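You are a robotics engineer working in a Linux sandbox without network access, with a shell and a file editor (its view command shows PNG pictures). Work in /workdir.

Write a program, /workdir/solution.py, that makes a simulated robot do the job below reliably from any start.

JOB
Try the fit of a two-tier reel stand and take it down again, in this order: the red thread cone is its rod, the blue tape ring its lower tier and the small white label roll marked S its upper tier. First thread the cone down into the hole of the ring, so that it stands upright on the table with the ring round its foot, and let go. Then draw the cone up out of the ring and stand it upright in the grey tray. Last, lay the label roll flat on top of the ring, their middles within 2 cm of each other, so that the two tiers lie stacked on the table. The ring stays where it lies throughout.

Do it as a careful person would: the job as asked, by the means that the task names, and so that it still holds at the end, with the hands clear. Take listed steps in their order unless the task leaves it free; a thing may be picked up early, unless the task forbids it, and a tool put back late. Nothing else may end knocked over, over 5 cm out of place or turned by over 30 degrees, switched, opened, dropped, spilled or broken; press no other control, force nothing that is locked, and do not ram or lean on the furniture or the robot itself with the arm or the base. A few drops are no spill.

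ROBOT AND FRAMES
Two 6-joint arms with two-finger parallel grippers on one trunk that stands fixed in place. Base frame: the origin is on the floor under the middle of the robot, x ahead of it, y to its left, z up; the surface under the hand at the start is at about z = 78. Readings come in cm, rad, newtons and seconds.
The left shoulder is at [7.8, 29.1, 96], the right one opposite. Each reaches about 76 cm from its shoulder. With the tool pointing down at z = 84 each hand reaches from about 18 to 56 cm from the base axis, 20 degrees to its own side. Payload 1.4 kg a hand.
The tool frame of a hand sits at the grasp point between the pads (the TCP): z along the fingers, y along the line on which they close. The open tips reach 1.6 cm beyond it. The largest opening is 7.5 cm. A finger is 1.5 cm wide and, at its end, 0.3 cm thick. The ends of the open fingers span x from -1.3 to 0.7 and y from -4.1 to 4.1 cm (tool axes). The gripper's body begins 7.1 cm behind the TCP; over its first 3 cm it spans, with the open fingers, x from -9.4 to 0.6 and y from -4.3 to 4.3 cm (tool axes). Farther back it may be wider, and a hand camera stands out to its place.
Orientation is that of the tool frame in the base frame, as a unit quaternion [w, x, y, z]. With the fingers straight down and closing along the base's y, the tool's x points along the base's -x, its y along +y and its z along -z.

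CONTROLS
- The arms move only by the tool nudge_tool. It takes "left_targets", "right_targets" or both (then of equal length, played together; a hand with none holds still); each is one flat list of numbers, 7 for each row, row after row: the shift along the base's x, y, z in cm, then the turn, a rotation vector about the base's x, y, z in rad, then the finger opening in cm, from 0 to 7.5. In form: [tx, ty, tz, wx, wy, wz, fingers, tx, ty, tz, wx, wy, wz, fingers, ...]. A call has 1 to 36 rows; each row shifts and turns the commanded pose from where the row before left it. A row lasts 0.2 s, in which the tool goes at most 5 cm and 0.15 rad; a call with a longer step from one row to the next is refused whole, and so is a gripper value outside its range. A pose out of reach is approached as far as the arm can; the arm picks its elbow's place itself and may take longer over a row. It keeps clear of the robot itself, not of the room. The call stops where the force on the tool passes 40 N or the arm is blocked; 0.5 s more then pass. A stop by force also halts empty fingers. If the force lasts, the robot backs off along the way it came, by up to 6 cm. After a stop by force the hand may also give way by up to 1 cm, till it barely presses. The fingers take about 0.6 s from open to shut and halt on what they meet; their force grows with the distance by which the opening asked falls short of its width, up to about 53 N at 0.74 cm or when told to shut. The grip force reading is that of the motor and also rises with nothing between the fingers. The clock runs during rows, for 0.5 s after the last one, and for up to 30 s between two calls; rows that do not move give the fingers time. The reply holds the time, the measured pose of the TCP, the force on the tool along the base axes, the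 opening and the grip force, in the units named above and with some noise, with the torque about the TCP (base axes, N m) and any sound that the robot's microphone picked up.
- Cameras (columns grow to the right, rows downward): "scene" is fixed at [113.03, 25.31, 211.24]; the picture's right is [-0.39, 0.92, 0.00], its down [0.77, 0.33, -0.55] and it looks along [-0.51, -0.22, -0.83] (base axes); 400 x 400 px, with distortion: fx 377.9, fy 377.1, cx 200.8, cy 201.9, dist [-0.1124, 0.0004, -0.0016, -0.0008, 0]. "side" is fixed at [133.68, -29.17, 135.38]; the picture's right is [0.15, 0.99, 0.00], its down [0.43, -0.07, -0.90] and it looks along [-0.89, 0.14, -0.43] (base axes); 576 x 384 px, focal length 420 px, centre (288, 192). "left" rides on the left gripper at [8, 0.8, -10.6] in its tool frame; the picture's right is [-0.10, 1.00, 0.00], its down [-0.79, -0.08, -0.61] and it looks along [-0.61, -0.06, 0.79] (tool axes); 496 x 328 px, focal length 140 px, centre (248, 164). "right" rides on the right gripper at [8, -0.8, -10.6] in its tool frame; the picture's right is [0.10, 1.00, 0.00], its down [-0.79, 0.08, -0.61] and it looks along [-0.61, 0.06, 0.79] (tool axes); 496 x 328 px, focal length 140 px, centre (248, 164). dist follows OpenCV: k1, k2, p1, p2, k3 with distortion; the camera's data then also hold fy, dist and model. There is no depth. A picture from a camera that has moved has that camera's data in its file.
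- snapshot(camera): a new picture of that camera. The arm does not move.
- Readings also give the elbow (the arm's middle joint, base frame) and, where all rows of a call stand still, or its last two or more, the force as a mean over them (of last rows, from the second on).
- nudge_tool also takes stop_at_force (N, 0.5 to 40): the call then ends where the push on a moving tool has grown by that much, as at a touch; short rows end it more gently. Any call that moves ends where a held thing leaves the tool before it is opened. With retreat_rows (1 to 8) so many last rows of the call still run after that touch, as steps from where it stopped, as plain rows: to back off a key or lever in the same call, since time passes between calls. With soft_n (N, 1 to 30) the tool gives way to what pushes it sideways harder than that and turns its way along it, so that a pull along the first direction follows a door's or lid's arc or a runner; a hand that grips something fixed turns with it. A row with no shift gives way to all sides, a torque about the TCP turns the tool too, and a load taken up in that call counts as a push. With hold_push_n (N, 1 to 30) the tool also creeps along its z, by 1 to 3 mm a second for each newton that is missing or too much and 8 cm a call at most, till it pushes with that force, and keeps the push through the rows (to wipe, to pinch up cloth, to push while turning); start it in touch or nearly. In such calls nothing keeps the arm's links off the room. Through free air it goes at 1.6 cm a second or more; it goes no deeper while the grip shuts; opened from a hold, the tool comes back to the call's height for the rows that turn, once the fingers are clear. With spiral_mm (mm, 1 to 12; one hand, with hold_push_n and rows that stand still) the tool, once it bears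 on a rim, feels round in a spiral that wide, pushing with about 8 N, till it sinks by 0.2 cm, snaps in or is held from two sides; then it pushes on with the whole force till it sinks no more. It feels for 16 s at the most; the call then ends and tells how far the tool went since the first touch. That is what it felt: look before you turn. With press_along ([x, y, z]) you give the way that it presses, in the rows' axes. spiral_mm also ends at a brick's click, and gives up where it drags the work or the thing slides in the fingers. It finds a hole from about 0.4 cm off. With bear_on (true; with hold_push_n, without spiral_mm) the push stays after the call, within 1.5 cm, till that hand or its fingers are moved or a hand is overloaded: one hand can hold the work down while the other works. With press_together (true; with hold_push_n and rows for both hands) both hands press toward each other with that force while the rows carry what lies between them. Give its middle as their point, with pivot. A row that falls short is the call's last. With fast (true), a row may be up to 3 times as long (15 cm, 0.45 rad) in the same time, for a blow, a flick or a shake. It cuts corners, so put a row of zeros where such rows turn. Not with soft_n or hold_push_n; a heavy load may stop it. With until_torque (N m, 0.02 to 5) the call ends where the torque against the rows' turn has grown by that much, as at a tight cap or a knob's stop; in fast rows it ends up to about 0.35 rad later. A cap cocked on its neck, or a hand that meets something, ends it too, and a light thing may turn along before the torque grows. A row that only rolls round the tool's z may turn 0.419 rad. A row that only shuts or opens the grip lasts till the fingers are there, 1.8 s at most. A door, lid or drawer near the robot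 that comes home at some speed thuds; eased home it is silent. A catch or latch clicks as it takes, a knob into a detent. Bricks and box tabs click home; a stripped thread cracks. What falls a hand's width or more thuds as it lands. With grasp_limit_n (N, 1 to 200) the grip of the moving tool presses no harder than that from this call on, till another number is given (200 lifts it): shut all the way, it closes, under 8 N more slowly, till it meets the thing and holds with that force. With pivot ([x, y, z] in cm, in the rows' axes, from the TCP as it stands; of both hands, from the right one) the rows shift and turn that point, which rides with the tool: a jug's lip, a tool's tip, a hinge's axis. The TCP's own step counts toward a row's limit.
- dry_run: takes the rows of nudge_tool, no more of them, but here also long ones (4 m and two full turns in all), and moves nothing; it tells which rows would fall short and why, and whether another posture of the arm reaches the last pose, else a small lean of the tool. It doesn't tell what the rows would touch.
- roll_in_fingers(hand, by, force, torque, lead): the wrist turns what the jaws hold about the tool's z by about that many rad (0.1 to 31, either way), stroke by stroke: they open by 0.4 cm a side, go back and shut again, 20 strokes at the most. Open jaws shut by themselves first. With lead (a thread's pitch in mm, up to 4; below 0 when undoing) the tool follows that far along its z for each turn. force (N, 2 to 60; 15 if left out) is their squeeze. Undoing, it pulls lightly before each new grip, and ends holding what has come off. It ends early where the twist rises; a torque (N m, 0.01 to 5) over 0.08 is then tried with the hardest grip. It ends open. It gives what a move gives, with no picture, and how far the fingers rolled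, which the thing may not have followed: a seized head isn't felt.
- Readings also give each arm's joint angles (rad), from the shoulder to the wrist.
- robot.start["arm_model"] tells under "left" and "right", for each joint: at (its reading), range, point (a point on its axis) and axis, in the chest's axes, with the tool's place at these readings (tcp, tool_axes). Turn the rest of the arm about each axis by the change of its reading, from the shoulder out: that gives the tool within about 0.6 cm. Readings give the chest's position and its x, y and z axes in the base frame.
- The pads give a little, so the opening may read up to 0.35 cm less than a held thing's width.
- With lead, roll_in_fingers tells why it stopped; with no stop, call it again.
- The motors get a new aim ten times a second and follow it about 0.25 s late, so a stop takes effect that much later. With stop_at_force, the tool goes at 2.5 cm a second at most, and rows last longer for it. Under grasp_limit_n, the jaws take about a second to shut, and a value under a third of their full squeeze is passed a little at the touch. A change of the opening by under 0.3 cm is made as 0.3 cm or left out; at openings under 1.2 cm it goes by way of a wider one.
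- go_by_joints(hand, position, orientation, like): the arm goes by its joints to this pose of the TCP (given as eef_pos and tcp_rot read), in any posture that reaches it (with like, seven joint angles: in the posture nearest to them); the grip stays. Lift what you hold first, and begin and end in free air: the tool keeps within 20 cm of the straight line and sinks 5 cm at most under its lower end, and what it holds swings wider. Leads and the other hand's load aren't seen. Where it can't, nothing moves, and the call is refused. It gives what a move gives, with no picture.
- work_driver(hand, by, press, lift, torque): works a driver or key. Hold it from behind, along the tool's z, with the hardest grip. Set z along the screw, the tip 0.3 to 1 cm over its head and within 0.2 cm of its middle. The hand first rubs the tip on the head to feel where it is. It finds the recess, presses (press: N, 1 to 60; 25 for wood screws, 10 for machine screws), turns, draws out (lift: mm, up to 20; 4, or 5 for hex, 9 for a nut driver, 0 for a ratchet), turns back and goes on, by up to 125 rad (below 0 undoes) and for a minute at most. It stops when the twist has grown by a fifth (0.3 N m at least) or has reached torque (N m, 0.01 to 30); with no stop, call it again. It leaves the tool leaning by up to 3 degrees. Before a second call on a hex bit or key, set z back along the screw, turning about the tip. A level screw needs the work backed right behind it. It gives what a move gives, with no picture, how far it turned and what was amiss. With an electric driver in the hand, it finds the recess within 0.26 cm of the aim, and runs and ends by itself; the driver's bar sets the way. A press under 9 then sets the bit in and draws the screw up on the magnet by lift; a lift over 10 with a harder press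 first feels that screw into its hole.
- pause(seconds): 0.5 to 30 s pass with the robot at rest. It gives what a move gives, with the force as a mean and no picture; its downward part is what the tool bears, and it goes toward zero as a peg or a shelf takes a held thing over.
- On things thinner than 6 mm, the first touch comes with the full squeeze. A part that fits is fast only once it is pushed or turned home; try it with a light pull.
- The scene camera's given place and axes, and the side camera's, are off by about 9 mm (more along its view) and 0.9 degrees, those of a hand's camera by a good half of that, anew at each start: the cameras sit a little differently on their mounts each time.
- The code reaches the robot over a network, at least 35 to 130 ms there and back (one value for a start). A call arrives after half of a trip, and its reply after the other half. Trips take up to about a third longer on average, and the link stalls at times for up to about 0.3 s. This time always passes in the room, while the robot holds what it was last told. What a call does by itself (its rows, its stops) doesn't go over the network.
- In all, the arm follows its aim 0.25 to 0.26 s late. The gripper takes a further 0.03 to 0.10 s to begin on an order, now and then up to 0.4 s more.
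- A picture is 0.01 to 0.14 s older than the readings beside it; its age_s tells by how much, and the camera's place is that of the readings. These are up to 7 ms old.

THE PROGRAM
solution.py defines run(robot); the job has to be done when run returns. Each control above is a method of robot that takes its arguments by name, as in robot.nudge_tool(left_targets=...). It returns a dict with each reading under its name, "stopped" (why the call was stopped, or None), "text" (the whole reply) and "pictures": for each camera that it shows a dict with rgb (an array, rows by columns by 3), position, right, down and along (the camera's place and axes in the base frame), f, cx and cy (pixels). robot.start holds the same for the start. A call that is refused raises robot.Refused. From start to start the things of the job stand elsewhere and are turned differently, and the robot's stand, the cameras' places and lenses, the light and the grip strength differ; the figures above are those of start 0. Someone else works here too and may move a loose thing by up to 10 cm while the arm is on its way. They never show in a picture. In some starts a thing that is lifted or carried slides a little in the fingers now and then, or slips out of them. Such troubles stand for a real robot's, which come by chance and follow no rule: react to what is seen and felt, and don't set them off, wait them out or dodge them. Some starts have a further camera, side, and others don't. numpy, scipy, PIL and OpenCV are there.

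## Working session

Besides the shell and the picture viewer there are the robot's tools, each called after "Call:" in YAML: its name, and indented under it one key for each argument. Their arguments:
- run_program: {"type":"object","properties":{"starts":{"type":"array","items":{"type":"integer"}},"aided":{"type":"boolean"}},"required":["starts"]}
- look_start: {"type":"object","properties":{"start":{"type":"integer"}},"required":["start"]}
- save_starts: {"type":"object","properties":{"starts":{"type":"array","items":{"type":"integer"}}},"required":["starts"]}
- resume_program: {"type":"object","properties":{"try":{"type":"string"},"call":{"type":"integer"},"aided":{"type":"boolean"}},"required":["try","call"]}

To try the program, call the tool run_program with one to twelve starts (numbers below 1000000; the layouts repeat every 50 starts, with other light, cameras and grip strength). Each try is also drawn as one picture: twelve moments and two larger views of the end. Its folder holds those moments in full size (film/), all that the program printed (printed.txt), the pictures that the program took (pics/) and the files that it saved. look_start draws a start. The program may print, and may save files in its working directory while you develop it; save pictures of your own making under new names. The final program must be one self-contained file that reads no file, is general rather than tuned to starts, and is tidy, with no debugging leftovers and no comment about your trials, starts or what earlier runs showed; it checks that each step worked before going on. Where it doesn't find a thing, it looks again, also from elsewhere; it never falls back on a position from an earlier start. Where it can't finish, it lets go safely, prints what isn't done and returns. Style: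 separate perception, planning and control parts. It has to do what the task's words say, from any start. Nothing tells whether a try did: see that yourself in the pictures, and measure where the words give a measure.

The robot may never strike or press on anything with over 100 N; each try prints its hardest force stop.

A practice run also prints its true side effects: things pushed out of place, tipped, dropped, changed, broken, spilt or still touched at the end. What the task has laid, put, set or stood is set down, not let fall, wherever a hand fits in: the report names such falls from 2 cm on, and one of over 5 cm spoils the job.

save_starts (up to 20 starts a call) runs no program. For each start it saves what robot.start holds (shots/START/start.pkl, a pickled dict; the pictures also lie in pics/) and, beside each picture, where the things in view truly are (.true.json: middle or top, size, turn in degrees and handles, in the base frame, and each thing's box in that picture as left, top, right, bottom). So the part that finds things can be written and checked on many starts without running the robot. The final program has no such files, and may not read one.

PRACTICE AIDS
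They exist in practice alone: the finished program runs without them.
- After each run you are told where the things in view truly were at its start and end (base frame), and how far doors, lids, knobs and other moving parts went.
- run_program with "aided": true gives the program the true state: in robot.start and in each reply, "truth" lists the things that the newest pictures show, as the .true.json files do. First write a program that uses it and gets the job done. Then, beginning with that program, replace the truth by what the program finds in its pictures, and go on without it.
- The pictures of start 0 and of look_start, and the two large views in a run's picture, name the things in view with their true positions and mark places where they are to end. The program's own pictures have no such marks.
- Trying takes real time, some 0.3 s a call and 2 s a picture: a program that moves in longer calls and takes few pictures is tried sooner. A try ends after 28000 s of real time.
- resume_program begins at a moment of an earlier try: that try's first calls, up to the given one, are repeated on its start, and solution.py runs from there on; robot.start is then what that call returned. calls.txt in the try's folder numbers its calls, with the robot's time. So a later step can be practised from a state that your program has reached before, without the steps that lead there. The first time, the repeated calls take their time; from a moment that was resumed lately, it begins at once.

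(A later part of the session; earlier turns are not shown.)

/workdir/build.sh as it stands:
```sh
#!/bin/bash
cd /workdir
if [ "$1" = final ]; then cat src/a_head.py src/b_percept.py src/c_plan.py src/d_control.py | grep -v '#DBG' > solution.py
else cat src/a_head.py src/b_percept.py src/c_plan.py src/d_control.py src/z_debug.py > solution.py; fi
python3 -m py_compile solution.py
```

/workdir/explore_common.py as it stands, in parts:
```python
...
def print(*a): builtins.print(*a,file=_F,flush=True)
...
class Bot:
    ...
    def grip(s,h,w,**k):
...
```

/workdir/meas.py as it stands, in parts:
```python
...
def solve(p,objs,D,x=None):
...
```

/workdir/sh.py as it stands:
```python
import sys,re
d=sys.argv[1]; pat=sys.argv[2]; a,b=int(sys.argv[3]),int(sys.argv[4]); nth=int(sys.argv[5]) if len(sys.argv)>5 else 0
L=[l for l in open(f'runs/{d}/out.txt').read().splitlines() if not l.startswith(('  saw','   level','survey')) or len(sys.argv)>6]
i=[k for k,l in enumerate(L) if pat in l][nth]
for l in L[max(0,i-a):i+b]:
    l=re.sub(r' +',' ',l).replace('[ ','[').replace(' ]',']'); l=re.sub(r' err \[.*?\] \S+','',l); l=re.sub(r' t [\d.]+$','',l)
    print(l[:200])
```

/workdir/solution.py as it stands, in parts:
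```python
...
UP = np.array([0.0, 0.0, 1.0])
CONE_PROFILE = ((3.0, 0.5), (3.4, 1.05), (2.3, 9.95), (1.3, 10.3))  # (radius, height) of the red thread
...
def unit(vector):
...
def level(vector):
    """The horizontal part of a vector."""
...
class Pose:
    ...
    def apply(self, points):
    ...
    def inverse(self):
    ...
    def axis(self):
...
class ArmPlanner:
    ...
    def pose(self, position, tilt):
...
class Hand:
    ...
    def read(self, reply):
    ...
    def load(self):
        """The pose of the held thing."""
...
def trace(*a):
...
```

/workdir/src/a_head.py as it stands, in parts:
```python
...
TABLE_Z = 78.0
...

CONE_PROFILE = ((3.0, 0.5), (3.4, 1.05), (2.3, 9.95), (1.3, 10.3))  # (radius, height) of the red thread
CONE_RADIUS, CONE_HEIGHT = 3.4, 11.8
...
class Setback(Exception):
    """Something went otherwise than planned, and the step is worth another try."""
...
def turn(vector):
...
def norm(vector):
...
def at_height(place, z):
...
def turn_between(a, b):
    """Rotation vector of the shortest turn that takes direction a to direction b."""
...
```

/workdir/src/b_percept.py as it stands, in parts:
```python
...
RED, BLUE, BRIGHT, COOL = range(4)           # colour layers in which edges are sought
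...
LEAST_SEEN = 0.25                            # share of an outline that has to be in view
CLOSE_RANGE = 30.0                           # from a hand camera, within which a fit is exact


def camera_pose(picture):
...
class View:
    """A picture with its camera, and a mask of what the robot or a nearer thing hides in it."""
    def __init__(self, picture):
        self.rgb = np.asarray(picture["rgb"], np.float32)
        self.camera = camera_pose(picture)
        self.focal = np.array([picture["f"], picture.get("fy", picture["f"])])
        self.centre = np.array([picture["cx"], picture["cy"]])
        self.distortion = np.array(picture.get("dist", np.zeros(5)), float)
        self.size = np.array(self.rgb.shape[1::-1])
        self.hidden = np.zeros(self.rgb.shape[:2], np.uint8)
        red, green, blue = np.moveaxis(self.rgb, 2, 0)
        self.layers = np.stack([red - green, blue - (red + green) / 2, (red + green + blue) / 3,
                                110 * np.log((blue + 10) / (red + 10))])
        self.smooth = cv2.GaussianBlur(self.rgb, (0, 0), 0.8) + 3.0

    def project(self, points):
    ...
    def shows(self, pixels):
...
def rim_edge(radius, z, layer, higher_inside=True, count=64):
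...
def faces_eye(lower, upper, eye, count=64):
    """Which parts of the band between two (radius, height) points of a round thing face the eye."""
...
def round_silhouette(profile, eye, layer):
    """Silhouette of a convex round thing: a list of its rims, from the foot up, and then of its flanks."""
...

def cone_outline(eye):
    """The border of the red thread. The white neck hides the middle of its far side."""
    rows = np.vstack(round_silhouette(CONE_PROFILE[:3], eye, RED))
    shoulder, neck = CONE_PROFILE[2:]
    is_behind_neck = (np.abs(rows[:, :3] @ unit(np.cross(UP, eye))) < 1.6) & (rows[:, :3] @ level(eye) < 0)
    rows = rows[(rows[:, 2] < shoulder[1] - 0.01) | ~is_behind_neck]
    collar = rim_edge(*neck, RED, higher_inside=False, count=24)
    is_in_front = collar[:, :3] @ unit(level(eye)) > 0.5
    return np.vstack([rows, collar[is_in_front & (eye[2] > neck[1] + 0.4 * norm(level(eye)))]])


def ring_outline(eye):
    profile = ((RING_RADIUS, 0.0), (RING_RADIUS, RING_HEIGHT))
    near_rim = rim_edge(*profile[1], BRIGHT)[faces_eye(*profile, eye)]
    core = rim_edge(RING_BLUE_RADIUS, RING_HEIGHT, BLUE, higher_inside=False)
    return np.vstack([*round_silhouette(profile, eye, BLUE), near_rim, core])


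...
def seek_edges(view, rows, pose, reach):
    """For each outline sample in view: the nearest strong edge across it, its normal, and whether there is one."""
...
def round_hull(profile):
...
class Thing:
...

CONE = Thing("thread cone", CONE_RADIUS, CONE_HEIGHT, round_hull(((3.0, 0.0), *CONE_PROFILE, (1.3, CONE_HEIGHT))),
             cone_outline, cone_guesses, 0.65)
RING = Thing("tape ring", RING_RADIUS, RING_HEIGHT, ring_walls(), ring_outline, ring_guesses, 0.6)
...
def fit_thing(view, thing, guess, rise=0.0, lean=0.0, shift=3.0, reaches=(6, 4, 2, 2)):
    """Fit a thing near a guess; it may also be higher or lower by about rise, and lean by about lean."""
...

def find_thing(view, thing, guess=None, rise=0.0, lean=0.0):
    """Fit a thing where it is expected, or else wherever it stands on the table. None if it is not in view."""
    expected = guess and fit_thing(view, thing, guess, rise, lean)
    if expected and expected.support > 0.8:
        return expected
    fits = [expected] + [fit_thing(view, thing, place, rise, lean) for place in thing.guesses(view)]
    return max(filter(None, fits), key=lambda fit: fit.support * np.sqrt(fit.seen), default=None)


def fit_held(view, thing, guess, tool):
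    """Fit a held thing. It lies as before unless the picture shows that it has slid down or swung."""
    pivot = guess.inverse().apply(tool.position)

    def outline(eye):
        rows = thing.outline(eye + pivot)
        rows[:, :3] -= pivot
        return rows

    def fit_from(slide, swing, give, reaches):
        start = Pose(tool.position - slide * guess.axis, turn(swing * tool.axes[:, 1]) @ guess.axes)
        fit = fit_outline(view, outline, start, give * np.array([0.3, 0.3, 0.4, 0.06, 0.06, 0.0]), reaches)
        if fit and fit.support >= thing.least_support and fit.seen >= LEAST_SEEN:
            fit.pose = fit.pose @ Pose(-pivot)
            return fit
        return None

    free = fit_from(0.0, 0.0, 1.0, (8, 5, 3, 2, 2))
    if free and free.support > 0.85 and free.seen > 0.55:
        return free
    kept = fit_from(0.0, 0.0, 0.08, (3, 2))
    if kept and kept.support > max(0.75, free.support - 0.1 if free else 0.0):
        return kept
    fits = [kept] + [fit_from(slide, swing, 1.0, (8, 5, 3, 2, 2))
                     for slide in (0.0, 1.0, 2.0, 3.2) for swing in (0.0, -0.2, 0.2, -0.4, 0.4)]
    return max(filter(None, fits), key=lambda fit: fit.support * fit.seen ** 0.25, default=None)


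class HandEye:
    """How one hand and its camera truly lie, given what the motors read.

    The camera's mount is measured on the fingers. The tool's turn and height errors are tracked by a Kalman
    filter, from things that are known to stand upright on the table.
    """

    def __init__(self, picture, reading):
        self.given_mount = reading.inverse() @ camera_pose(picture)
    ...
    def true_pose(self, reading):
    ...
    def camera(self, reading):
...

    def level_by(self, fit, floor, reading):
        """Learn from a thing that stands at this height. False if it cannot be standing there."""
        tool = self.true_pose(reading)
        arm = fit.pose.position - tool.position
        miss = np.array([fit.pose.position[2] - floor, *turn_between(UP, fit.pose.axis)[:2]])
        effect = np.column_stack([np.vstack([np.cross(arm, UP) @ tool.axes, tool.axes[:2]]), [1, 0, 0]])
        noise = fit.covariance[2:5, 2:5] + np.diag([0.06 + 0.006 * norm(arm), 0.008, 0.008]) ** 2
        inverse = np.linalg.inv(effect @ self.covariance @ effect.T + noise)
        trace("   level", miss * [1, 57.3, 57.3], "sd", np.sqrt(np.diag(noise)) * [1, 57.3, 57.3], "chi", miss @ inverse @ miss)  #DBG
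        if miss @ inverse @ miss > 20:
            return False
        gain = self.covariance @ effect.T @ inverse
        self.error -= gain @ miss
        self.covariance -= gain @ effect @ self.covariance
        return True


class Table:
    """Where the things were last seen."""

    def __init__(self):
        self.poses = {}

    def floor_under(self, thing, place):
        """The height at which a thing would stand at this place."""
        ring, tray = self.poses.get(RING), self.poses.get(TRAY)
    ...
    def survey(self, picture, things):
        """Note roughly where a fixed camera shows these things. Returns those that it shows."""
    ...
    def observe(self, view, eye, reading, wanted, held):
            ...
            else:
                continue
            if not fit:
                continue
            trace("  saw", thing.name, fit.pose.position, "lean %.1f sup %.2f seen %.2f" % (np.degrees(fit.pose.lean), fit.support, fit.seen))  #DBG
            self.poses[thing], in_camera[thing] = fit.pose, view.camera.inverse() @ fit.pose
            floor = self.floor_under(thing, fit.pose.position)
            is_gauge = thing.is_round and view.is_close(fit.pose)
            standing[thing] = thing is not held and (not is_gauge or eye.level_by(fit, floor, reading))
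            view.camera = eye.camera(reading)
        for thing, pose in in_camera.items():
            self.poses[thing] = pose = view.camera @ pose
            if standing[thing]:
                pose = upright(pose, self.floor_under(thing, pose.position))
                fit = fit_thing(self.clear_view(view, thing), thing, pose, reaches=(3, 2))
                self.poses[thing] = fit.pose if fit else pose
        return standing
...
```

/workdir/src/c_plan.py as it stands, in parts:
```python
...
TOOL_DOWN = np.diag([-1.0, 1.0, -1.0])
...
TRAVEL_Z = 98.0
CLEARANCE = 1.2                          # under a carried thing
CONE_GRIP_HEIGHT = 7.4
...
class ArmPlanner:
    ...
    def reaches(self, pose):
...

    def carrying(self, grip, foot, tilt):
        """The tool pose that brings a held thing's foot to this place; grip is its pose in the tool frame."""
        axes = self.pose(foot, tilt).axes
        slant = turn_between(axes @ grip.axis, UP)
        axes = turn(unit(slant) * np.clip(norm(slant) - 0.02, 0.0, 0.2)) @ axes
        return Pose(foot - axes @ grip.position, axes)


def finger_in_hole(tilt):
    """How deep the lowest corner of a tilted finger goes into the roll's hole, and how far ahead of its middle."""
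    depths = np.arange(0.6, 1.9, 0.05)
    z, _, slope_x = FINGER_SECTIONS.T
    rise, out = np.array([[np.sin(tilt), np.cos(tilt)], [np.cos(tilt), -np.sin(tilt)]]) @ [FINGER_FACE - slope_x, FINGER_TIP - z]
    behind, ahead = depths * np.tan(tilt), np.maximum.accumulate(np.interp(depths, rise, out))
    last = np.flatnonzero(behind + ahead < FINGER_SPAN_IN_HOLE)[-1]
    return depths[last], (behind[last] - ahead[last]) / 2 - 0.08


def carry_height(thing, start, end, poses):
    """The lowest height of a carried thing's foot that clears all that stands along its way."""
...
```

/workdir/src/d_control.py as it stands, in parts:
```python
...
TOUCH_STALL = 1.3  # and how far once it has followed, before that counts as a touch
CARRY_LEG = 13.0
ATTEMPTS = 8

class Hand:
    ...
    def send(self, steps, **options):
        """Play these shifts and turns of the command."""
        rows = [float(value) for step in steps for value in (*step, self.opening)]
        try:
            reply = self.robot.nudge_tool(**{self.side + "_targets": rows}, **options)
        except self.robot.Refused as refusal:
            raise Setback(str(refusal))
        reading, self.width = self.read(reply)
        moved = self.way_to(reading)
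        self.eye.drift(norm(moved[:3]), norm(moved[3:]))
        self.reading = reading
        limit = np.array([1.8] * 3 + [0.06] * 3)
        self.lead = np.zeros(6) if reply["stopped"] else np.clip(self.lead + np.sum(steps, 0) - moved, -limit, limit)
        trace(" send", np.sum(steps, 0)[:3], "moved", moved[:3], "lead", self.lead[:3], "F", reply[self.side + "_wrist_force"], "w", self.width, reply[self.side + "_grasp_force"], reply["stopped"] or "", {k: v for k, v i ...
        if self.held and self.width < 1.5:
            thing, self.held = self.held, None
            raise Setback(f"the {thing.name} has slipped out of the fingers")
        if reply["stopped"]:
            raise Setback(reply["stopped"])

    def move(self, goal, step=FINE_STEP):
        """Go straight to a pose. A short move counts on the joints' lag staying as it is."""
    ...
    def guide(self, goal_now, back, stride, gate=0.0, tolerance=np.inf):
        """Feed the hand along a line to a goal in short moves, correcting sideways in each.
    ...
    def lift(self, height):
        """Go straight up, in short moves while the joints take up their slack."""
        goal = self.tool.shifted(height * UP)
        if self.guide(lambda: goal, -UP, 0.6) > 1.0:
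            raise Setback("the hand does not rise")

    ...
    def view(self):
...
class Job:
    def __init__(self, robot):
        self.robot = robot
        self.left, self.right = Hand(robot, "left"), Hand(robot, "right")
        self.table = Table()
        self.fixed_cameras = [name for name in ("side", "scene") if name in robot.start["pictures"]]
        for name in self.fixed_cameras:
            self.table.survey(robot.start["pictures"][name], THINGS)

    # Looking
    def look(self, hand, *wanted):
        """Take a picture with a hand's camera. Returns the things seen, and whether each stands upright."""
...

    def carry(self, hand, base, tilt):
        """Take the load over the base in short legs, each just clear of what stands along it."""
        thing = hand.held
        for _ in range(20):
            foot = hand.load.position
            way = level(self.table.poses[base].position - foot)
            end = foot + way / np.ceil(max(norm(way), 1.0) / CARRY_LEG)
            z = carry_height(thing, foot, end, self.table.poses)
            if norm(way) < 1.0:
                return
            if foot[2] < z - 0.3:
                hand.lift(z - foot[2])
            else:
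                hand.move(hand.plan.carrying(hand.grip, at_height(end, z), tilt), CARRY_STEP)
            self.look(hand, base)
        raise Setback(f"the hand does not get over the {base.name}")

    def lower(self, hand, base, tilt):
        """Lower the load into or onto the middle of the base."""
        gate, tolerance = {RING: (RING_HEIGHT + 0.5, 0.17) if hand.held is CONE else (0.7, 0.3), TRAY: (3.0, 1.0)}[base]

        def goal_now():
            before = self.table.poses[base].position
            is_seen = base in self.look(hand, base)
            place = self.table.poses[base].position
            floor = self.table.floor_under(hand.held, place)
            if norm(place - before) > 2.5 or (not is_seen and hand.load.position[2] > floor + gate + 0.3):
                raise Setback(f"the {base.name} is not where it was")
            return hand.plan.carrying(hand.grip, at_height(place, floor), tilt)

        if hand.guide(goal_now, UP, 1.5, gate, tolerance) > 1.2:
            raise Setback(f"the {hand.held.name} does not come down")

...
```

View /workdir/v/c.png

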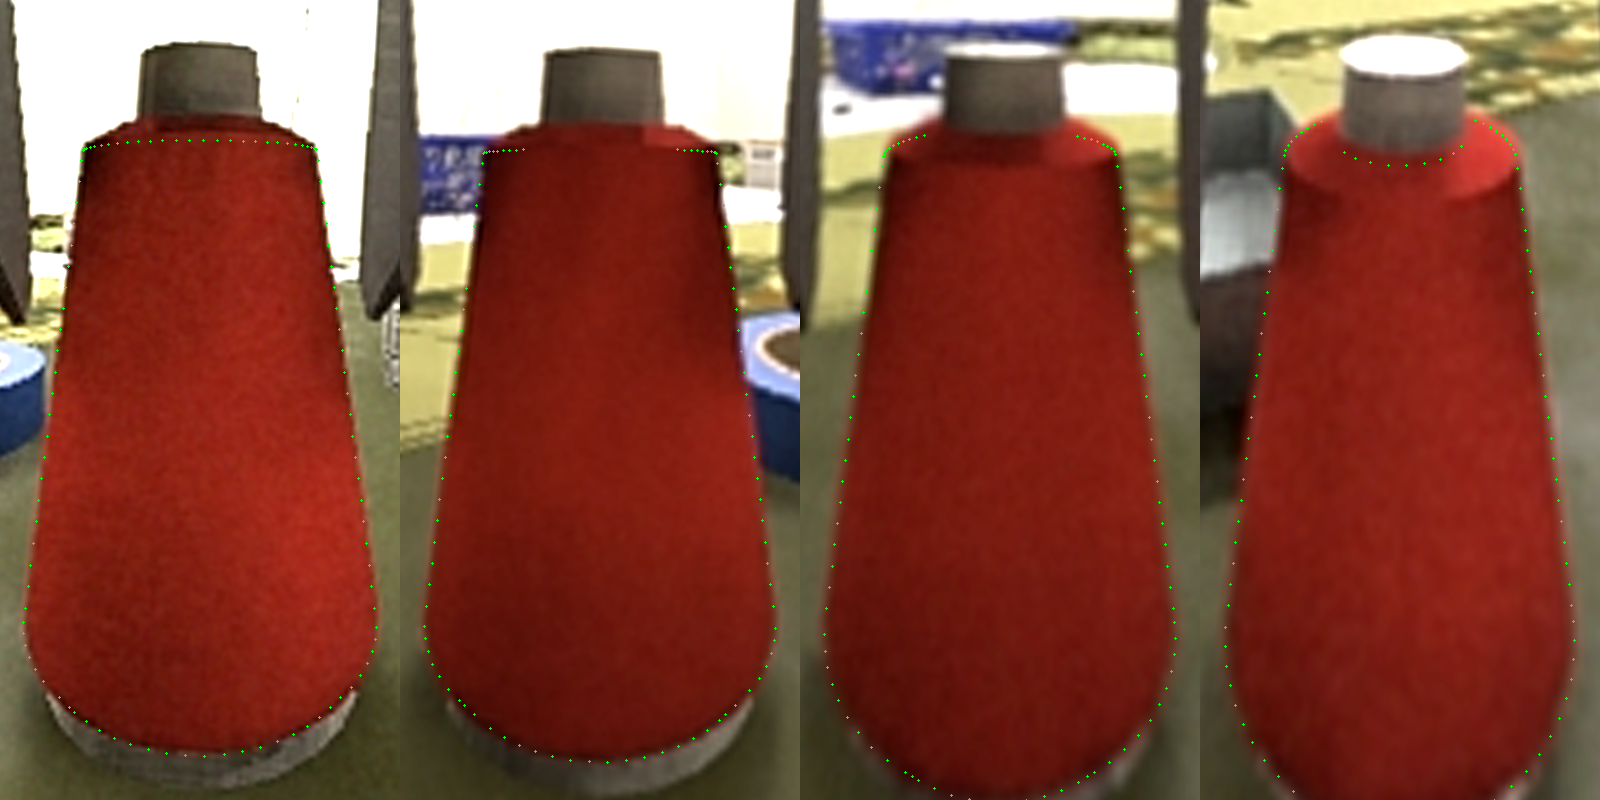

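```bash
cd /workdir && python3 - <<'E'
p='/workdir/src/b_percept.py'; s=open(p).read()
old=s[s.index("def cone_outline"):s.index("def ring_outline")]
s=s.replace(old,'''def cone_outline(eye):
    """The border of the red thread, which the white neck breaks at the top."""
    toward_eye = unit(level(eye))
    rows = np.vstack(round_silhouette(CONE_PROFILE, eye, RED))
    is_by_neck = (np.abs(rows[:, :3] @ np.cross(UP, toward_eye)) < 1.6) & (rows[:, 2] > CONE_PROFILE[2][1] - 0.01)
    collar = rim_edge(*CONE_PROFILE[3], RED, higher_inside=False, count=24)
    collar[:, 6:9] -= 0.5 * UP
    is_shown = faces_eye(*CONE_PROFILE[2:], eye, 24) & (collar[:, :3] @ toward_eye > 0.6)
    return np.vstack([rows[~is_by_neck], collar[is_shown]])


''')
open(p,'w').write(s)
E
./build.sh; cat > prof3.py <<'E'
import sys,pickle,os,numpy as np,cv2
sys.path.insert(0,'/workdir'); os.chdir('/tmp')
import solution as S
from solution import *
from scipy.optimize import least_squares
os.chdir('/workdir')
F=pickle.load(open('frames.pkl','rb'))
for k in (1.0,0.6,0.4,0.25):
    V=[]
    for f in F:
        v=View(f[2]); v.camera=Pose(f[3],f[4]); v.hidden=f[5]; v.layers[0]=(k*v.rgb[...,0]-v.rgb[...,1])*(1 if k==1 else 1.2); V.append(v)
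    x=np.array([3.0,0.5,3.4,1.05,2.33,10.0,1.3,10.55]); P=[Pose(f[6]) for f in F]
    for it in range(5):
        S.CONE_PROFILE=tuple(map(tuple,x.reshape(4,2))); A=[];b=[]
        for j,v in enumerate(V):
            fit=fit_thing(v,CONE,P[j],reaches=(3,2))
            if not fit: continue
            P[j]=p=fit.pose
            rows=cone_outline(p.inverse().apply(v.camera.position)); rows=rows[v.shows(v.project(p.apply(rows[:,:3])))]
            e,n,ok=seek_edges(v,rows,p,2.0); pts=rows[ok,:3]; e=e[ok]; n=n[ok]
            px=v.project(p.apply(pts)); miss=((px-e)*n).sum(1)
            d=lambda D:((v.project(p.apply(pts+0.01*D))-px)*n).sum(1)/0.01
            dr=d(unit(level(pts))); dz=d(np.tile(UP,(len(pts),1)))
            W=np.stack([np.interp(pts[:,2],x[1::2],np.eye(4)[i]) for i in range(4)],1)
            J=np.zeros((len(pts),8)); J[:,0::2]=W*dr[:,None]; J[:,1::2]=W*dz[:,None]
            Jp=np.stack([d(np.tile(a,(len(pts),1))) for a in np.eye(3)[:2]],1)
            w=1/np.sqrt(1+(miss/0.4)**2); J*=w[:,None]; Jp*=w[:,None]; m=miss*w
            Q=np.eye(len(m))-Jp@np.linalg.pinv(Jp); A.append(Q@J); b.append(Q@m)
        A=np.vstack(A); b=np.concatenate(b); x-=np.linalg.solve(A.T@A+np.eye(8)*30,A.T@b)
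    S.CONE_PROFILE=tuple(map(tuple,x.reshape(4,2)))
    out={True:[],False:[]}
    for j,v in enumerate(V):
        fit=fit_thing(v,CONE,P[j],rise=1,lean=0.1)
        if fit:
            t=unit(level(v.camera.position-P[j].position)); out[F[j][7]].append([np.degrees(fit.pose.axis@t),np.degrees(fit.pose.axis@np.cross(UP,t)),(fit.pose.position-P[j].position)@t,fit.pose.position[2]-78,fit.support])
    print(k,x.round(2),'rms',b.std().round(3))
    for key,o in out.items(): o=np.array(o); print('   in ring',key,len(o),o.mean(0).round(2),o.std(0).round(2))
E
python3 prof3.py
```

```text
1.0 [ 3.26  0.94  3.4   1.19  2.21 10.1   1.29 10.51] rms 0.245
   in ring True 32 [ 1.11  0.15 -0.26 -0.08  0.99] [0.53 0.16 0.2  0.04 0.02]
   in ring False 21 [0.61 0.29 0.06 0.1  1.  ] [0.51 0.37 0.05 0.04 0.01]
0.6 [ 3.24  0.96  3.37  1.28  2.23 10.1   1.27 10.53] rms 0.228
   in ring True 32 [ 1.14  0.06 -0.17 -0.14  0.9 ] [0.54 0.15 0.24 0.05 0.06]
   in ring False 21 [0.39 0.23 0.04 0.06 0.99] [0.41 0.36 0.04 0.03 0.01]
0.4 [ 3.22  0.97  3.35  1.3   2.23 10.1   1.26 10.53] rms 0.225
   in ring True 32 [ 0.97  0.05 -0.09 -0.14  0.89] [0.62 0.13 0.27 0.05 0.07]
   in ring False 21 [0.42 0.22 0.03 0.05 0.98] [0.38 0.36 0.04 0.03 0.02]
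0.25 [ 3.22  0.97  3.35  1.3   2.23 10.09  1.26 10.53] rms 0.225
   in ring True 32 [ 0.96  0.05 -0.1  -0.14  0.87] [0.69 0.14 0.24 0.06 0.07]
   in ring False 21 [0.4  0.23 0.03 0.05 0.97] [0.37 0.36 0.04 0.03 0.03]
```

```bash
cd /workdir && f() { python3 sh.py "$@" | grep -v "^guide" | sed 's/ | ring[^|]*//; s/ | tray[^|]*//; s/lead.*F/F/; s/stopped in row/ROW/; s/the commanded pose.*//' | cut -c1-150; echo; }; f 010_start6 SETBACK 9 14 0; f 010_start7 "slipped" 7 14 0;  f 010_start10 SETBACK 8 16 0; f 010_start7 "force on the tool" 12 3 0
```

```text
 send [-0.09 0.02 0.6] moved [-0.06 0.07 0.57] F [1.2, 0.4, -4.4] w 5.22 27.5
 send [-0.03 -0.05 0.6] moved [-0.02 -0.11 0.54] F [0.8, -0.2, -3.8] w 5.22 27.3
 send [-0.01 0.06 0.6] moved [0.08 0.03 1.] F [-0.3, 0.7, -3.4] w 5.3 0.0
LOOK 36 left tcp [38.88 7.44 90.99] 
 send [9.65 -8.08 -0.24] moved [0.53 -0.31 0.6] F [-1.3, 2.5, -1.3] w 0.72 0.0 ROW 1 (left hand): the held thing left the tool; 
!! SETBACK the thread cone has slipped out of the fingers
 send [0. 0. 0.] moved [0.01 0.03 -0.01] F [-0.9, 0.5, 0.3] w 7.47 0.1
 send [-3.02 2.07 3.4] moved [-2.73 1.82 3.37] F [3.9, -0.9, -0.4] w 7.47 0.0
 send [-3.3 2.26 4.] moved [-3.59 2.46 3.58] F [2.2, -1.9, -0.9] w 7.47 0.0
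 send [-3.21 2.07 -0.53] moved [-3.18 2.24 -0.23] F [0.0, 1.3, -0.9] w 7.47 0.1
LOOK 42 left tcp [29.85 13.72 98.3] cone [40.72 7.21 78.] T[39.5, 8.1] z78.0 t0
== put thread cone tape ring tilt 52.0
 send [0. 0. 0.] moved [0.07 -0.05 0.] F [-0.8, 2.9, -1.2] w 7.47 0.1
 send [5.76 -2.98 -6.69] moved [5.92 -3.18 -6.23] F [-0.2, -0.1, 3.5] w 7.47 0.0
LOOK 45 left tcp [35.76 10.56 91.93] cone [40.14 7.61 78.] T[39.5, 8.1] z78.0 t0
 send [0.58 -0.46 -1.8] moved [0.52 -0.52 -1.78] F [-0.7, 0.5, 1.2] w 7.47 0.0
LOOK 47 left tcp [36.2 10.1 90.15] cone [39.97 7.58 78.] T[39.5, 8.1] z78.0 t0

 send [-0.02 -0.01 0.16] moved [0.11 0.03 0.3] F [3.4, -4.5, -4.3] w 5.15 26.7
LOOK 44 left tcp [43.74 -6.59 89.57] cone* [43.3 -6.21 81.72] ax[-0.7 0.7] T[43.0, -6.0] z81.6 t0
 send [8.86 -0.34 -0.07] moved [8.66 -0.74 1.25] F [-6.3, 3.8, -1.6] w 5.15 27.2
LOOK 46 left tcp [52.43 -7.28 90.71] cone* [52.09 -7.05 82.85] ax[-1.7 1.4] T[51.6, -6.9] z82.8 t2
 send [8.62 -0.07 -1.21] moved [9.05 -0.53 0.18] F [3.2, -2.8, 1.3] w 1.12 0.0 ROW 7 (left hand): the held thing left the tool; 
!! SETBACK the thread cone has slipped out of the fingers
 send [0. 0. 0.] moved [0. -0.01 0.06] F [-3.3, 0.9, -0.1] w 7.44 0.1
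 send [-3.29 2.23 3.04] moved [-3.32 2.27 2.16] F [8.1, -4.6, 0.9] w 7.44 0.0
 send [-3.31 2.25 4.] moved [-2.93 2.03 4.42] F [4.9, -3.4, 0.5] w 7.44 0.1
 send [-11.37 3.17 0.06] moved [-11.43 3.35 -0.09] F [4.1, -2.1, -0.4] w 7.44 0.1
LOOK 52 left tcp [43.79 -0.1 97.42] cone [60.84 -7.03 78.] T[60.2, -7.5] z78.0 t0
== put thread cone tape ring tilt 51.0
 send [0. 0. 0.] moved [-0. -0.08 0.03] F [2.3, -1.8, -0.9] w 7.44 0.1
 send [12.23 -3.49 -6.21] moved [11.7 -3.59 -5.05] F [2.8, -1.8, 1.9] w 7.44 0.1
LOOK 55 left tcp [55.55 -3.72 92.55] cone [60.71 -7.36 78.] T[60.2, -7.5] z78.0 t0
 send [1.13 -0.91 -2.08] moved [1.04 -0.79 -2.37] F [-5.0, 3.8, 0.2] w 7.44 0.1
LOOK 57 left tcp [56.63 -4.44 90.12] cone [60.76 -7.51 78.] T[60.2, -7.5] z78.0 t0

 send [0.17 -0.15 0.6] moved [0.17 -0.09 0.58] F [-6.3, 4.8, -4.7] w 5.4 30.3
 send [0. -0.06 0.6] moved [0.26 -0.22 1.36] F [-2.7, 1.2, -3.0] w 5.4 30.6
 send [-0.26 0.16 0.5] moved [-0.06 0.07 1.12] F [-4.9, 3.0, -2.7] w 5.43 0.0
LOOK 84 left tcp [53.59 1.76 89.68] ring [52.96 2.17 78.] T[53.1, 2.9] z78.0 t0
 send [0.61 9.77 -0.55] moved [0.2 0.08 0.11] F [9.0, -4.9, 0.9] w 2.32 0.1 ROW 1 (left hand): the held thing left the tool; 
!! SETBACK ROW 1 (left hand): the held thing left the tool; 
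 send [0. 0. 0.6] moved [-0.14 -0.01 0.77] F [0.2, 0.9, -1.7] w 0.03 0.1
!! SETBACK the thread cone has slipped out of the fingers
 send [0. 0. 0.] moved [0.04 0.05 0.] F [-2.0, 1.9, -1.2] w 7.48 0.0
 send [-1.85 1.1 4.51] moved [-1.59 0.9 3.71] F [5.9, -3.0, 1.7] w 7.48 0.0
 send [-3.44 2.03 4.] moved [-3.46 2.03 4.19] F [5.2, -3.1, 1.3] w 7.48 0.1
 send [-4.73 2.76 -0.46] moved [-4.78 2.78 -0.12] F [6.8, -3.7, 3.5] w 7.48 0.2
LOOK 91 left tcp [43.8 7.58 98.37] cone [52.49 2.72 78.] T[52.5, 3.3] z77.6 t16
== put thread cone tray tilt 24.0
 send [0. 0. 0.] moved [0.03 0.02 -0.08] F [3.9, -1.6, 2.2] w 7.48 0.0
 send [3.45 -1.88 -6.7] moved [3.23 -1.86 -6.31] F [-8.0, 5.1, -1.8] w 7.48 0.0
LOOK 94 left tcp [47. 5.62 92.11] cone* [53.38 1.77 78.53] ax[-10.3 8.6] T[52.5, 3.3] z77.6 t16
 send [1.07 -0.42 -1.59] moved [0.97 -0.23 -1.68] F [-9.0, 3.7, -1.4] w 7.48 0.0
LOOK 96 left tcp [47.94 5.31 90.5] cone* [53.92 1.67 78.66] ax[-12.6 10.1] T[52.5, 3.3] z77.6 t16

 send [0.39 0.05 -1.08] moved [0.53 0.06 -1.05] F [0.5, 0.4, 2.7] w 5.2 0.1
LOOK 166 right tcp [44.77 -26.58 84.34] roll [45.18 -29.25 78.] T[45.3, -29.3] z78.0 t0
 send [-0.03 0.02 -0.37] moved [0.07 0.02 -0.37] F [1.9, 0.4, 3.0] w 5.2 0.1
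LOOK 168 right tcp [44.81 -26.58 84.01] roll [45.21 -29.24 78.] T[45.3, -29.3] z78.0 t0
 send [0. 0. 0.] moved [0.06 -0.06 -0.03] F [-1.2, 0.3, 3.8] w 3.9 39.5
LOOK 170 right tcp [44.83 -26.66 84.01] roll* [45.26 -29.15 78.] ax[-0.3 0.] T[45.3, -29.3] z78.0 t0
 send [0. 0. 0.6] moved [0.04 0.04 0.01] F [1.4, 0.8, -0.4] w 3.9 39.5
 send [-0.04 -0.04 0.6] moved [-0.18 0. 0.17] F [-1.7, 0.7, -0.5] w 3.72 28.9 ROW 2 (right hand): the force on the tool passed its limit at 40 N (the 
!! SETBACK ROW 2 (right hand): the force on the tool passed its limit at 40 N (the readings are from after the stop); 
```

```bash
cd /workdir && grep "LOOK.*left" runs/010_start10/out.txt | tail -22 | head -14 | sed 's/ | roll[^|]*//; s/ | ring[^|]*//; s/ err \[[^]]*\]//; s/  */ /g' | cut -c1-170; python3 - <<'E'
import pickle
st,log=pickle.load(open('/workdir/runs/010_start10/log.pkl','rb'))
for i,(n,k,r) in enumerate(log):
    if 80<i<86 and n=='nudge_tool': print(i,r['text'][:900].replace('\n',' | ')); print([k for k in r if k not in('text',)])
E
```

```text
LOOK 94 left tcp [47. 5.62 92.11] -0.59 cone* [53.38 1.77 78.53] ax[-10.3 8.6] T[52.5, 3.3] z77.6 t16
LOOK 96 left tcp [47.94 5.31 90.5 ] -0.56 cone* [53.92 1.67 78.66] ax[-12.6 10.1] T[52.5, 3.3] z77.6 t16
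LOOK 98 left tcp [48.6 5.13 90.15] -0.54 cone* [53.92 1.64 78.69] ax[-12.5 10.3] T[52.5, 3.3] z77.6 t16
LOOK 100 left tcp [49.07 4.89 89.98] -0.53 cone* [53.91 1.61 78.71] ax[-12.4 10.2] T[52.5, 3.3] z77.6 t16
LOOK 102 left tcp [49.34 4.66 89.39] -0.54 cone* [53.94 1.55 78.73] ax[-12.6 10.1] T[52.5, 3.3] z77.6 t16
LOOK 104 left tcp [49.98 4.26 88.75] -0.55 cone* [53.89 1.54 78.67] ax[-12.2 9.8] T[52.5, 3.3] z77.6 t16
LOOK 106 left tcp [51.17 3.48 87.34] -0.56 cone* [53.66 1.55 78.67] ax[-11.5 9.3] T[52.5, 3.3] z77.6 t16
LOOK 108 left tcp [52.54 2.61 85.88] -0.57 cone* [53.56 1.49 78.77] ax[-11.6 9.5] T[52.5, 3.3] z77.6 t16
LOOK 110 left tcp [52.52 2.58 85.91] -0.59 cone* [53.62 1.52 78.77] ax[-10.3 11. ] T[52.7, 3.4] z77.7 t16
LOOK 119 left tcp [52.31 2.57 88.83] -0.7 cone* [53.39 1.51 81.67] ax[-9.9 10.9] T[52.5, 3.4] z80.6 t16
LOOK 121 left tcp [53.8 10.9 90.35] -0.45 cone* [54.12 10.76 83.07] ax[-4.7 3.5] T[53.5, 11.5] z82.7 t7| tray [54.97 31.68 78. ] T[55.0, 31.9] z78.0 t0
LOOK 123 left tcp [54.42 21.18 89.48] -0.45 cone* [54.53 21.55 81.95] ax[-3.2 -2.1] T[54.0, 21.4] z81.8 t4 | tray [54.97 32.33 78. ] T[55.0, 32.3] z78.0 t0
LOOK 126 left tcp [54.54 21.17 91.11] -0.45 cone* [54.74 21.53 83.56] ax[-3.8 -2.2] T[54.2, 21.4] z83.4 t5 | tray [54.93 32.32 78. ] T[55.0, 32.3] z78.0 t0
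LOOK 128 left tcp [54.75 32.36 90.7 ] -0.45 cone* [54.86 32.39 83.09] ax[-2.6 -0.3] T[54.3, 32.2] z83.2 t3 | tray [54.97 32.63 78. ] T[55.0, 32.3] z78.0 t0
81 time_s: 77.7 | left_eef_pos: [53.7, 1.8, 89.22] | left_tcp_rot: [0.229, 0.26, 0.935, -0.071] | left_wrist_force: [-2.7, 1.2, -3.0] | left_wrist_torque: [-0.06, -0.1, 0.0] | left_gripper_width: 5.4 | left_grasp_force: 30.6 | left_joint angles: [0.529, 0.915, 0.0, 0.88, 0.864, 1.552, -0.007] | left_elbow: [25.81, 18.38, 112.1] | right_eef_pos: [29.59, -42.88, 103.07] | right_tcp_rot: [0.165, 0.244, 0.955, -0.043] | right_wrist_force: [-1.5, 1.4, -1.9] | right_wrist_torque: [0.04, 0.02, 0.03] | right_gripper_width: 7.51 | right_grasp_force: 0.1 | right_joint angles: [-0.499, -0.143, 0.0, 1.752, 1.189, 1.573, 0.002] | right_elbow: [4.5, -29.19, 122.1] | left joints allow a turn about the tool's z of: [2.094, -2.094] | chest position: [-0.01, 0.0, 95.99] | chest axes: [[1.0, 0.0, 0.0], [0.0, 1.0, 0.0], [0.0, 0.0, 1.0]]
['stopped', 'time_s', 'left_eef_pos', 'left_tcp_rot', 'left_wrist_force', 'left_wrist_torque', 'left_gripper_width', 'left_grasp_force', 'left_joint angles', 'left_elbow', 'right_eef_pos', 'right_tcp_rot', 'right_wrist_force', 'right_wrist_torque', 'right_gripper_width', 'right_grasp_force', 'right_joint angles', 'right_elbow', "left joints allow a turn about the tool's z of", 'chest position', 'chest axes', 'truth', 'pictures']
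82 time_s: 78.5 | left_eef_pos: [53.64, 1.87, 90.34] | left_tcp_rot: [0.228, 0.259, 0.936, -0.07] | left_wrist_force: [-4.9, 3.0, -2.7] | left_wrist_torque: [-0.01, -0.05, -0.04] | left_gripper_width: 5.43 | left_grasp_force: 0.0 | left_joint angles: [0.529, 0.915, 0.0, 0.834, 0.909, 1.55, -0.007] | left_elbow: [25.8, 18.52, 112.1] | right_eef_pos: [29.6, -42.88, 103.07] | right_tcp_rot: [0.165, 0.244, 0.955, -0.043] | right_wrist_force: [-1.0, 1.1, -1.6] | right_wrist_torque: [-0.03, 0.04, -0.01] | right_gripper_width: 7.51 | right_grasp_force: 0.0 | right_joint angles: [-0.499, -0.143, 0.0, 1.752, 1.189, 1.573, 0.002] | right_elbow: [4.5, -29.19, 122.1] | left joints allow a turn about the tool's z of: [2.094, -2.094] | chest position: [-0.01, 0.0, 95.99] | chest axes: [[1.0, 0.0, 0.0], [0.0, 1.0, 0.0], [0.0, 0.0, 1.0]]
['stopped', 'time_s', 'left_eef_pos', 'left_tcp_rot', 'left_wrist_force', 'left_wrist_torque', 'left_gripper_width', 'left_grasp_force', 'left_joint angles', 'left_elbow', 'right_eef_pos', 'right_tcp_rot', 'right_wrist_force', 'right_wrist_torque', 'right_gripper_width', 'right_grasp_force', 'right_joint angles', 'right_elbow', "left joints allow a turn about the tool's z of", 'chest position', 'chest axes', 'truth', 'pictures']
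84 time_s: 79.8 | left_eef_pos: [53.79, 1.84, 90.47] | left_tcp_rot: [0.23, 0.259, 0.935, -0.072] | left_wrist_force: [9.0, -4.9, 0.9] | left_wrist_torque: [0.05, 0.04, -0.02] | left_gripper_width: 2.32 | left_grasp_force: 0.1 | left_joint angles: [0.527, 0.915, 0.0, 0.833, 0.908, 1.55, -0.007] | left_elbow: [25.8, 18.52, 112.1] | right_eef_pos: [29.6, -42.86, 103.07] | right_tcp_rot: [0.165, 0.244, 0.955, -0.043] | right_wrist_force: [0.3, 0.4, -0.1] | right_wrist_torque: [-0.02, -0.01, 0.0] | right_gripper_width: 7.51 | right_grasp_force: 0.0 | right_joint angles: [-0.497, -0.143, 0.0, 1.752, 1.189, 1.574, 0.002] | right_elbow: [4.4, -29.19, 122.09] | left joints allow a turn about the tool's z of: [2.094, -2.094] | chest position: [-0.01, 0.0, 95.99] | chest axes: [[1.0, 0.0, 0.0], [0.0, 1.0, 0.0], [0.0, 0.0, 1.0]] | stopped in row 1 (left hand): the held thing left the tool; the commanded pose is now the measured one
['stopped', 'time_s', 'left_eef_pos', 'left_tcp_rot', 'left_wrist_force', 'left_wrist_torque', 'left_gripper_width', 'left_grasp_force', 'left_joint angles', 'left_elbow', 'right_eef_pos', 'right_tcp_rot', 'right_wrist_force', 'right_wrist_torque', 'right_gripper_width', 'right_grasp_force', 'right_joint angles', 'right_elbow', "left joints allow a turn about the tool's z of", 'chest position', 'chest axes', 'stopped in row 1 (left hand)', 'truth', 'pictures']
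85 time_s: 80.6 | left_eef_pos: [53.65, 1.83, 91.24] | left_tcp_rot: [0.23, 0.26, 0.935, -0.071] | left_wrist_force: [0.2, 0.9, -1.7] | left_wrist_torque: [0.01, 0.0, -0.01] | left_gripper_width: 0.03 | left_grasp_force: 0.1 | left_joint angles: [0.529, 0.913, 0.0, 0.803, 0.939, 1.55, -0.007] | left_elbow: [25.8, 18.52, 112.1] | right_eef_pos: [29.6, -42.87, 103.06] | right_tcp_rot: [0.165, 0.244, 0.955, -0.043] | right_wrist_force: [0.2, 0.8, -0.6] | right_wrist_torque: [0.02, 0.04, 0.01] | right_gripper_width: 7.51 | right_grasp_force: 0.1 | right_joint angles: [-0.497, -0.143, 0.0, 1.752, 1.189, 1.573, 0.002] | right_elbow: [4.52, -29.2, 122.09] | left joints allow a turn about the tool's z of: [2.094, -2.094] | chest position: [-0.01, 0.0, 95.99] | chest axes: [[1.0, 0.0, 0.0], [0.0, 1.0, 0.0], [0.0, 0.0, 1.0]]
['stopped', 'time_s', 'left_eef_pos', 'left_tcp_rot', 'left_wrist_force', 'left_wrist_torque', 'left_gripper_width', 'left_grasp_force', 'left_joint angles', 'left_elbow', 'right_eef_pos', 'right_tcp_rot', 'right_wrist_force', 'right_wrist_torque', 'right_gripper_width', 'right_grasp_force', 'right_joint angles', 'right_elbow', "left joints allow a turn about the tool's z of", 'chest position', 'chest axes', 'truth', 'pictures']
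```

```bash
cd /workdir && python3 - <<'E'
p='/workdir/src/a_head.py'; s=open(p).read()
s=s.replace("((3.0, 0.5), (3.4, 1.05), (2.3, 9.95), (1.3, 10.3))","((3.25, 0.95), (3.38, 1.25), (2.22, 10.1), (1.28, 10.52))")
open(p,'w').write(s)
p='/workdir/src/b_percept.py'; s=open(p).read()
s=s.replace("np.stack([red - green, blue","np.stack([0.85 * red - 1.2 * green, blue")
s=s.replace("round_hull(((3.0, 0.0), *CONE_PROFILE","round_hull(((3.1, 0.0), *CONE_PROFILE")
old=s[s.index("    free = fit_from(0.0, 0.0, 1.0"):s.index("class HandEye")]
s=s.replace(old,'''    kept = fit_from(0.0, 0.0, 0.08, (3, 2))
    free = fit_from(0.0, 0.0, 1.0, (8, 5, 3, 2, 2))
    if free and free.support > 0.9 and free.seen > 0.55:
        return free
    if kept and kept.support > max(0.7, free.support - 0.15 if free else 0.0):
        return kept
    fits = [kept] + [fit_from(slide, swing, 1.0, (8, 5, 3, 2, 2))
                     for slide in (0.0, 1.0, 2.0, 3.2) for swing in (0.0, -0.2, 0.2, -0.4, 0.4)]
    return max(filter(None, fits), key=lambda fit: fit.support * fit.seen ** 0.25, default=None)


''')
old=s[s.index("def find_thing"):s.index("def fit_held")]
s=s.replace(old,'''def find_thing(view, thing, guess=None, rise=0.0, lean=0.0):
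    """Fit a thing where it is expected, or else where it may have been moved to. None if it is not in view."""
    expected = guess and fit_thing(view, thing, guess, rise, lean)
    if expected and expected.support > 0.8:
        return expected
    fits = [expected] + [fit_thing(view, thing, place, rise, lean) for place in thing.guesses(view)
                         if not guess or norm(place.position - guess.position) < FARTHEST_MOVE]
    return max(filter(None, fits), key=lambda fit: fit.support * np.sqrt(fit.seen), default=None)


''')
s=s.replace("within which a fit is exact\n","within which a fit is exact\nFARTHEST_MOVE = 17.0                         # from where a thing was last seen\n")
old=s[s.index("    def level_by"):s.index("class Table")]
s=s.replace(old,'''    def level_by(self, thing, fit, floor, reading):
        """Learn from a thing that stands at this height. False if it cannot be standing there."""
        tool = self.true_pose(reading)
        arm = fit.pose.position - tool.position
        miss = np.array([fit.pose.position[2] - floor, *turn_between(UP, fit.pose.axis)[:2]])
        effect = np.column_stack([np.vstack([np.cross(arm, UP) @ tool.axes, tool.axes[:2]]), [1, 0, 0]])
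        slack = 0.02 if thing is CONE else 0.008
        noise = fit.covariance[2:5, 2:5] + np.diag([7 * slack + 0.006 * norm(arm), slack, slack]) ** 2
        surprise = miss @ np.linalg.solve(effect @ self.covariance @ effect.T + noise, miss)
        trace("   level", miss * [1, 57.3, 57.3], "sd", np.sqrt(np.diag(noise)) * [1, 57.3, 57.3], "chi", surprise)  #DBG
        if surprise > 16:
            if thing is not RING or fit.support < 0.9:
                return False
            self.covariance += np.diag([0.03, 0.03, 0.03, 0.5]) ** 2  # nothing lifts the ring, so the error is here
        gain = self.covariance @ effect.T @ np.linalg.inv(effect @ self.covariance @ effect.T + noise)
        self.error -= gain @ miss
        self.covariance -= gain @ effect @ self.covariance
        return True


''')
s=s.replace("eye.level_by(fit, floor, reading)","eye.level_by(thing, fit, floor, reading)")
open(p,'w').write(s)

p='/workdir/src/c_plan.py'; s=open(p).read()
s=s.replace("CLEARANCE = 1.2 ","CLEARANCE = 1.4 ")
old=s[s.index("    def carrying"):s.index("def finger_in_hole")]
s=s.replace(old,'''    def carrying(self, grip, foot, tilt):
        """The tool pose that brings a held thing's foot to this place; grip is its pose in the tool frame.

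        The thing is kept upright, unless the place is only reached with a little more tilt.
        """
        axes = self.pose(foot, tilt).axes
        slant = turn_between(axes @ grip.axis, UP)
        axes = turn(unit(slant) * np.clip(norm(slant) - 0.02, 0.0, 0.3)) @ axes
        for _ in range(15):
            pose = Pose(foot - axes @ grip.position, axes)
            if self.reaches(pose):
                break
            axes = axes @ turn([0.0, -0.015, 0.0])
        return pose


''')
open(p,'w').write(s)

p='/workdir/src/d_control.py'; s=open(p).read()
s=s.replace("CARRY_LEG = 13.0\n","FIRST_LEG, LONGEST_LEG = 1.5, 6.0\n")
s=s.replace("if self.held and self.width < 1.5:","if self.held and reply[self.side + \"_grasp_force\"] < 5.0:")
old=s[s.index("    def carry("):s.index("    def lower(")]
s=s.replace(old,'''    def carry(self, hand, base, tilt):
        """Lift the load just clear of what stands along the way, and take it over the base in short legs."""
        z, leg = TABLE_Z, FIRST_LEG
        for _ in range(30):
            foot, place = hand.load.position, self.table.poses[base].position
            way = level(place - foot)
            if norm(way) < 1.0:
                return
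            z = max(z, carry_height(hand.held, foot, place, self.table.poses))
            if foot[2] < z - 0.8:
                hand.lift(z - foot[2])
                leg = FIRST_LEG
            else:
                hand.move(hand.plan.carrying(hand.grip, at_height(foot + min(leg, norm(way)) * unit(way), z), tilt))
                leg = min(2 * leg, LONGEST_LEG)
            self.look(hand, base)
        raise Setback(f"the hand does not get over the {base.name}")

''')
s=s.replace("""        if self.guide(lambda: goal, -UP, 0.6) > 1.0:""","""        if self.guide(lambda: goal, -UP, 1.2, gate=height) > 1.0:""")
s=s.replace("""            for name in self.fixed_cameras:
                self.table.survey(self.robot.snapshot(camera=name)["pictures"][name], [thing])
""","""            self.table.poses.pop(thing, None)
            for name in self.fixed_cameras:
                self.table.survey(self.robot.snapshot(camera=name)["pictures"][name], [thing])
""")
open(p,'w').write(s)
E
./build.sh; python3 - <<'E'
import sys,os; sys.path.insert(0,'/workdir'); os.chdir('/tmp')
from solution import *
a=turn([0,-0.5,0])@TOOL_DOWN; print(a[:,2], (a@turn([0,-0.1,0]))[:,2])
E
python3 t1.py 2>&1 | tail -8
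```

```text
[ 0.48  0.   -0.88] [ 0.56  0.   -0.83]
22 |  1.8 0.98 |  1.7 1.00 |  2.1 1.00 |  1.6 1.00 0.4s || |  0.7 1.00 |  0.9 1.00 |  0.8 1.00 |  2.5 0.93 0.4s ||
23 |  1.9 0.99 |  2.1 0.99 |  2.1 0.98 |  2.2 0.99 0.4s || |  1.0 1.00 |  1.3 1.00 |  1.5 1.00 |  1.2 1.00 0.4s ||
24 |  1.2 1.00 |  0.6 1.00 |  0.8 1.00 |  0.7 1.00 0.4s || |  1.6 1.00 |  1.5 0.99 |  2.3 1.00 |  1.5 0.74 0.4s ||
25 |  1.6 1.00 |  1.7 0.97 |  1.9 0.99 |  2.0 1.00 0.4s || |  1.7 0.99 |  1.6 0.96 |  2.8 1.00 |  2.3 1.00 0.4s ||
26 |  1.0 1.00 |  0.8 0.96 |  1.5 1.00 |  0.7 0.96 0.5s || |  0.8 0.81 |  0.4 0.99 |  0.5 1.00 |  1.2 0.81 0.4s ||
27 |  2.1 1.00 |  2.1 1.00 |  2.0 1.00 |  2.4 1.00 0.4s || |  1.3 1.00 |  1.2 1.00 |  1.3 1.00 |  1.2 0.91 0.4s ||
28 |  0.2 1.00 |  0.3 1.00 |  0.4 1.00 |  1.0 1.00 0.4s || |  1.3 1.00 |  0.8 1.00 |  1.3 1.00 |  0.9 1.00 0.3s ||
29 |  1.6 1.00 |  1.6 0.97 |  2.2 0.99 |  1.6 1.00 0.4s || |  0.2 0.98 |  0.3 1.00 |  1.8 1.00 |  0.2 0.97 0.4s ||
```

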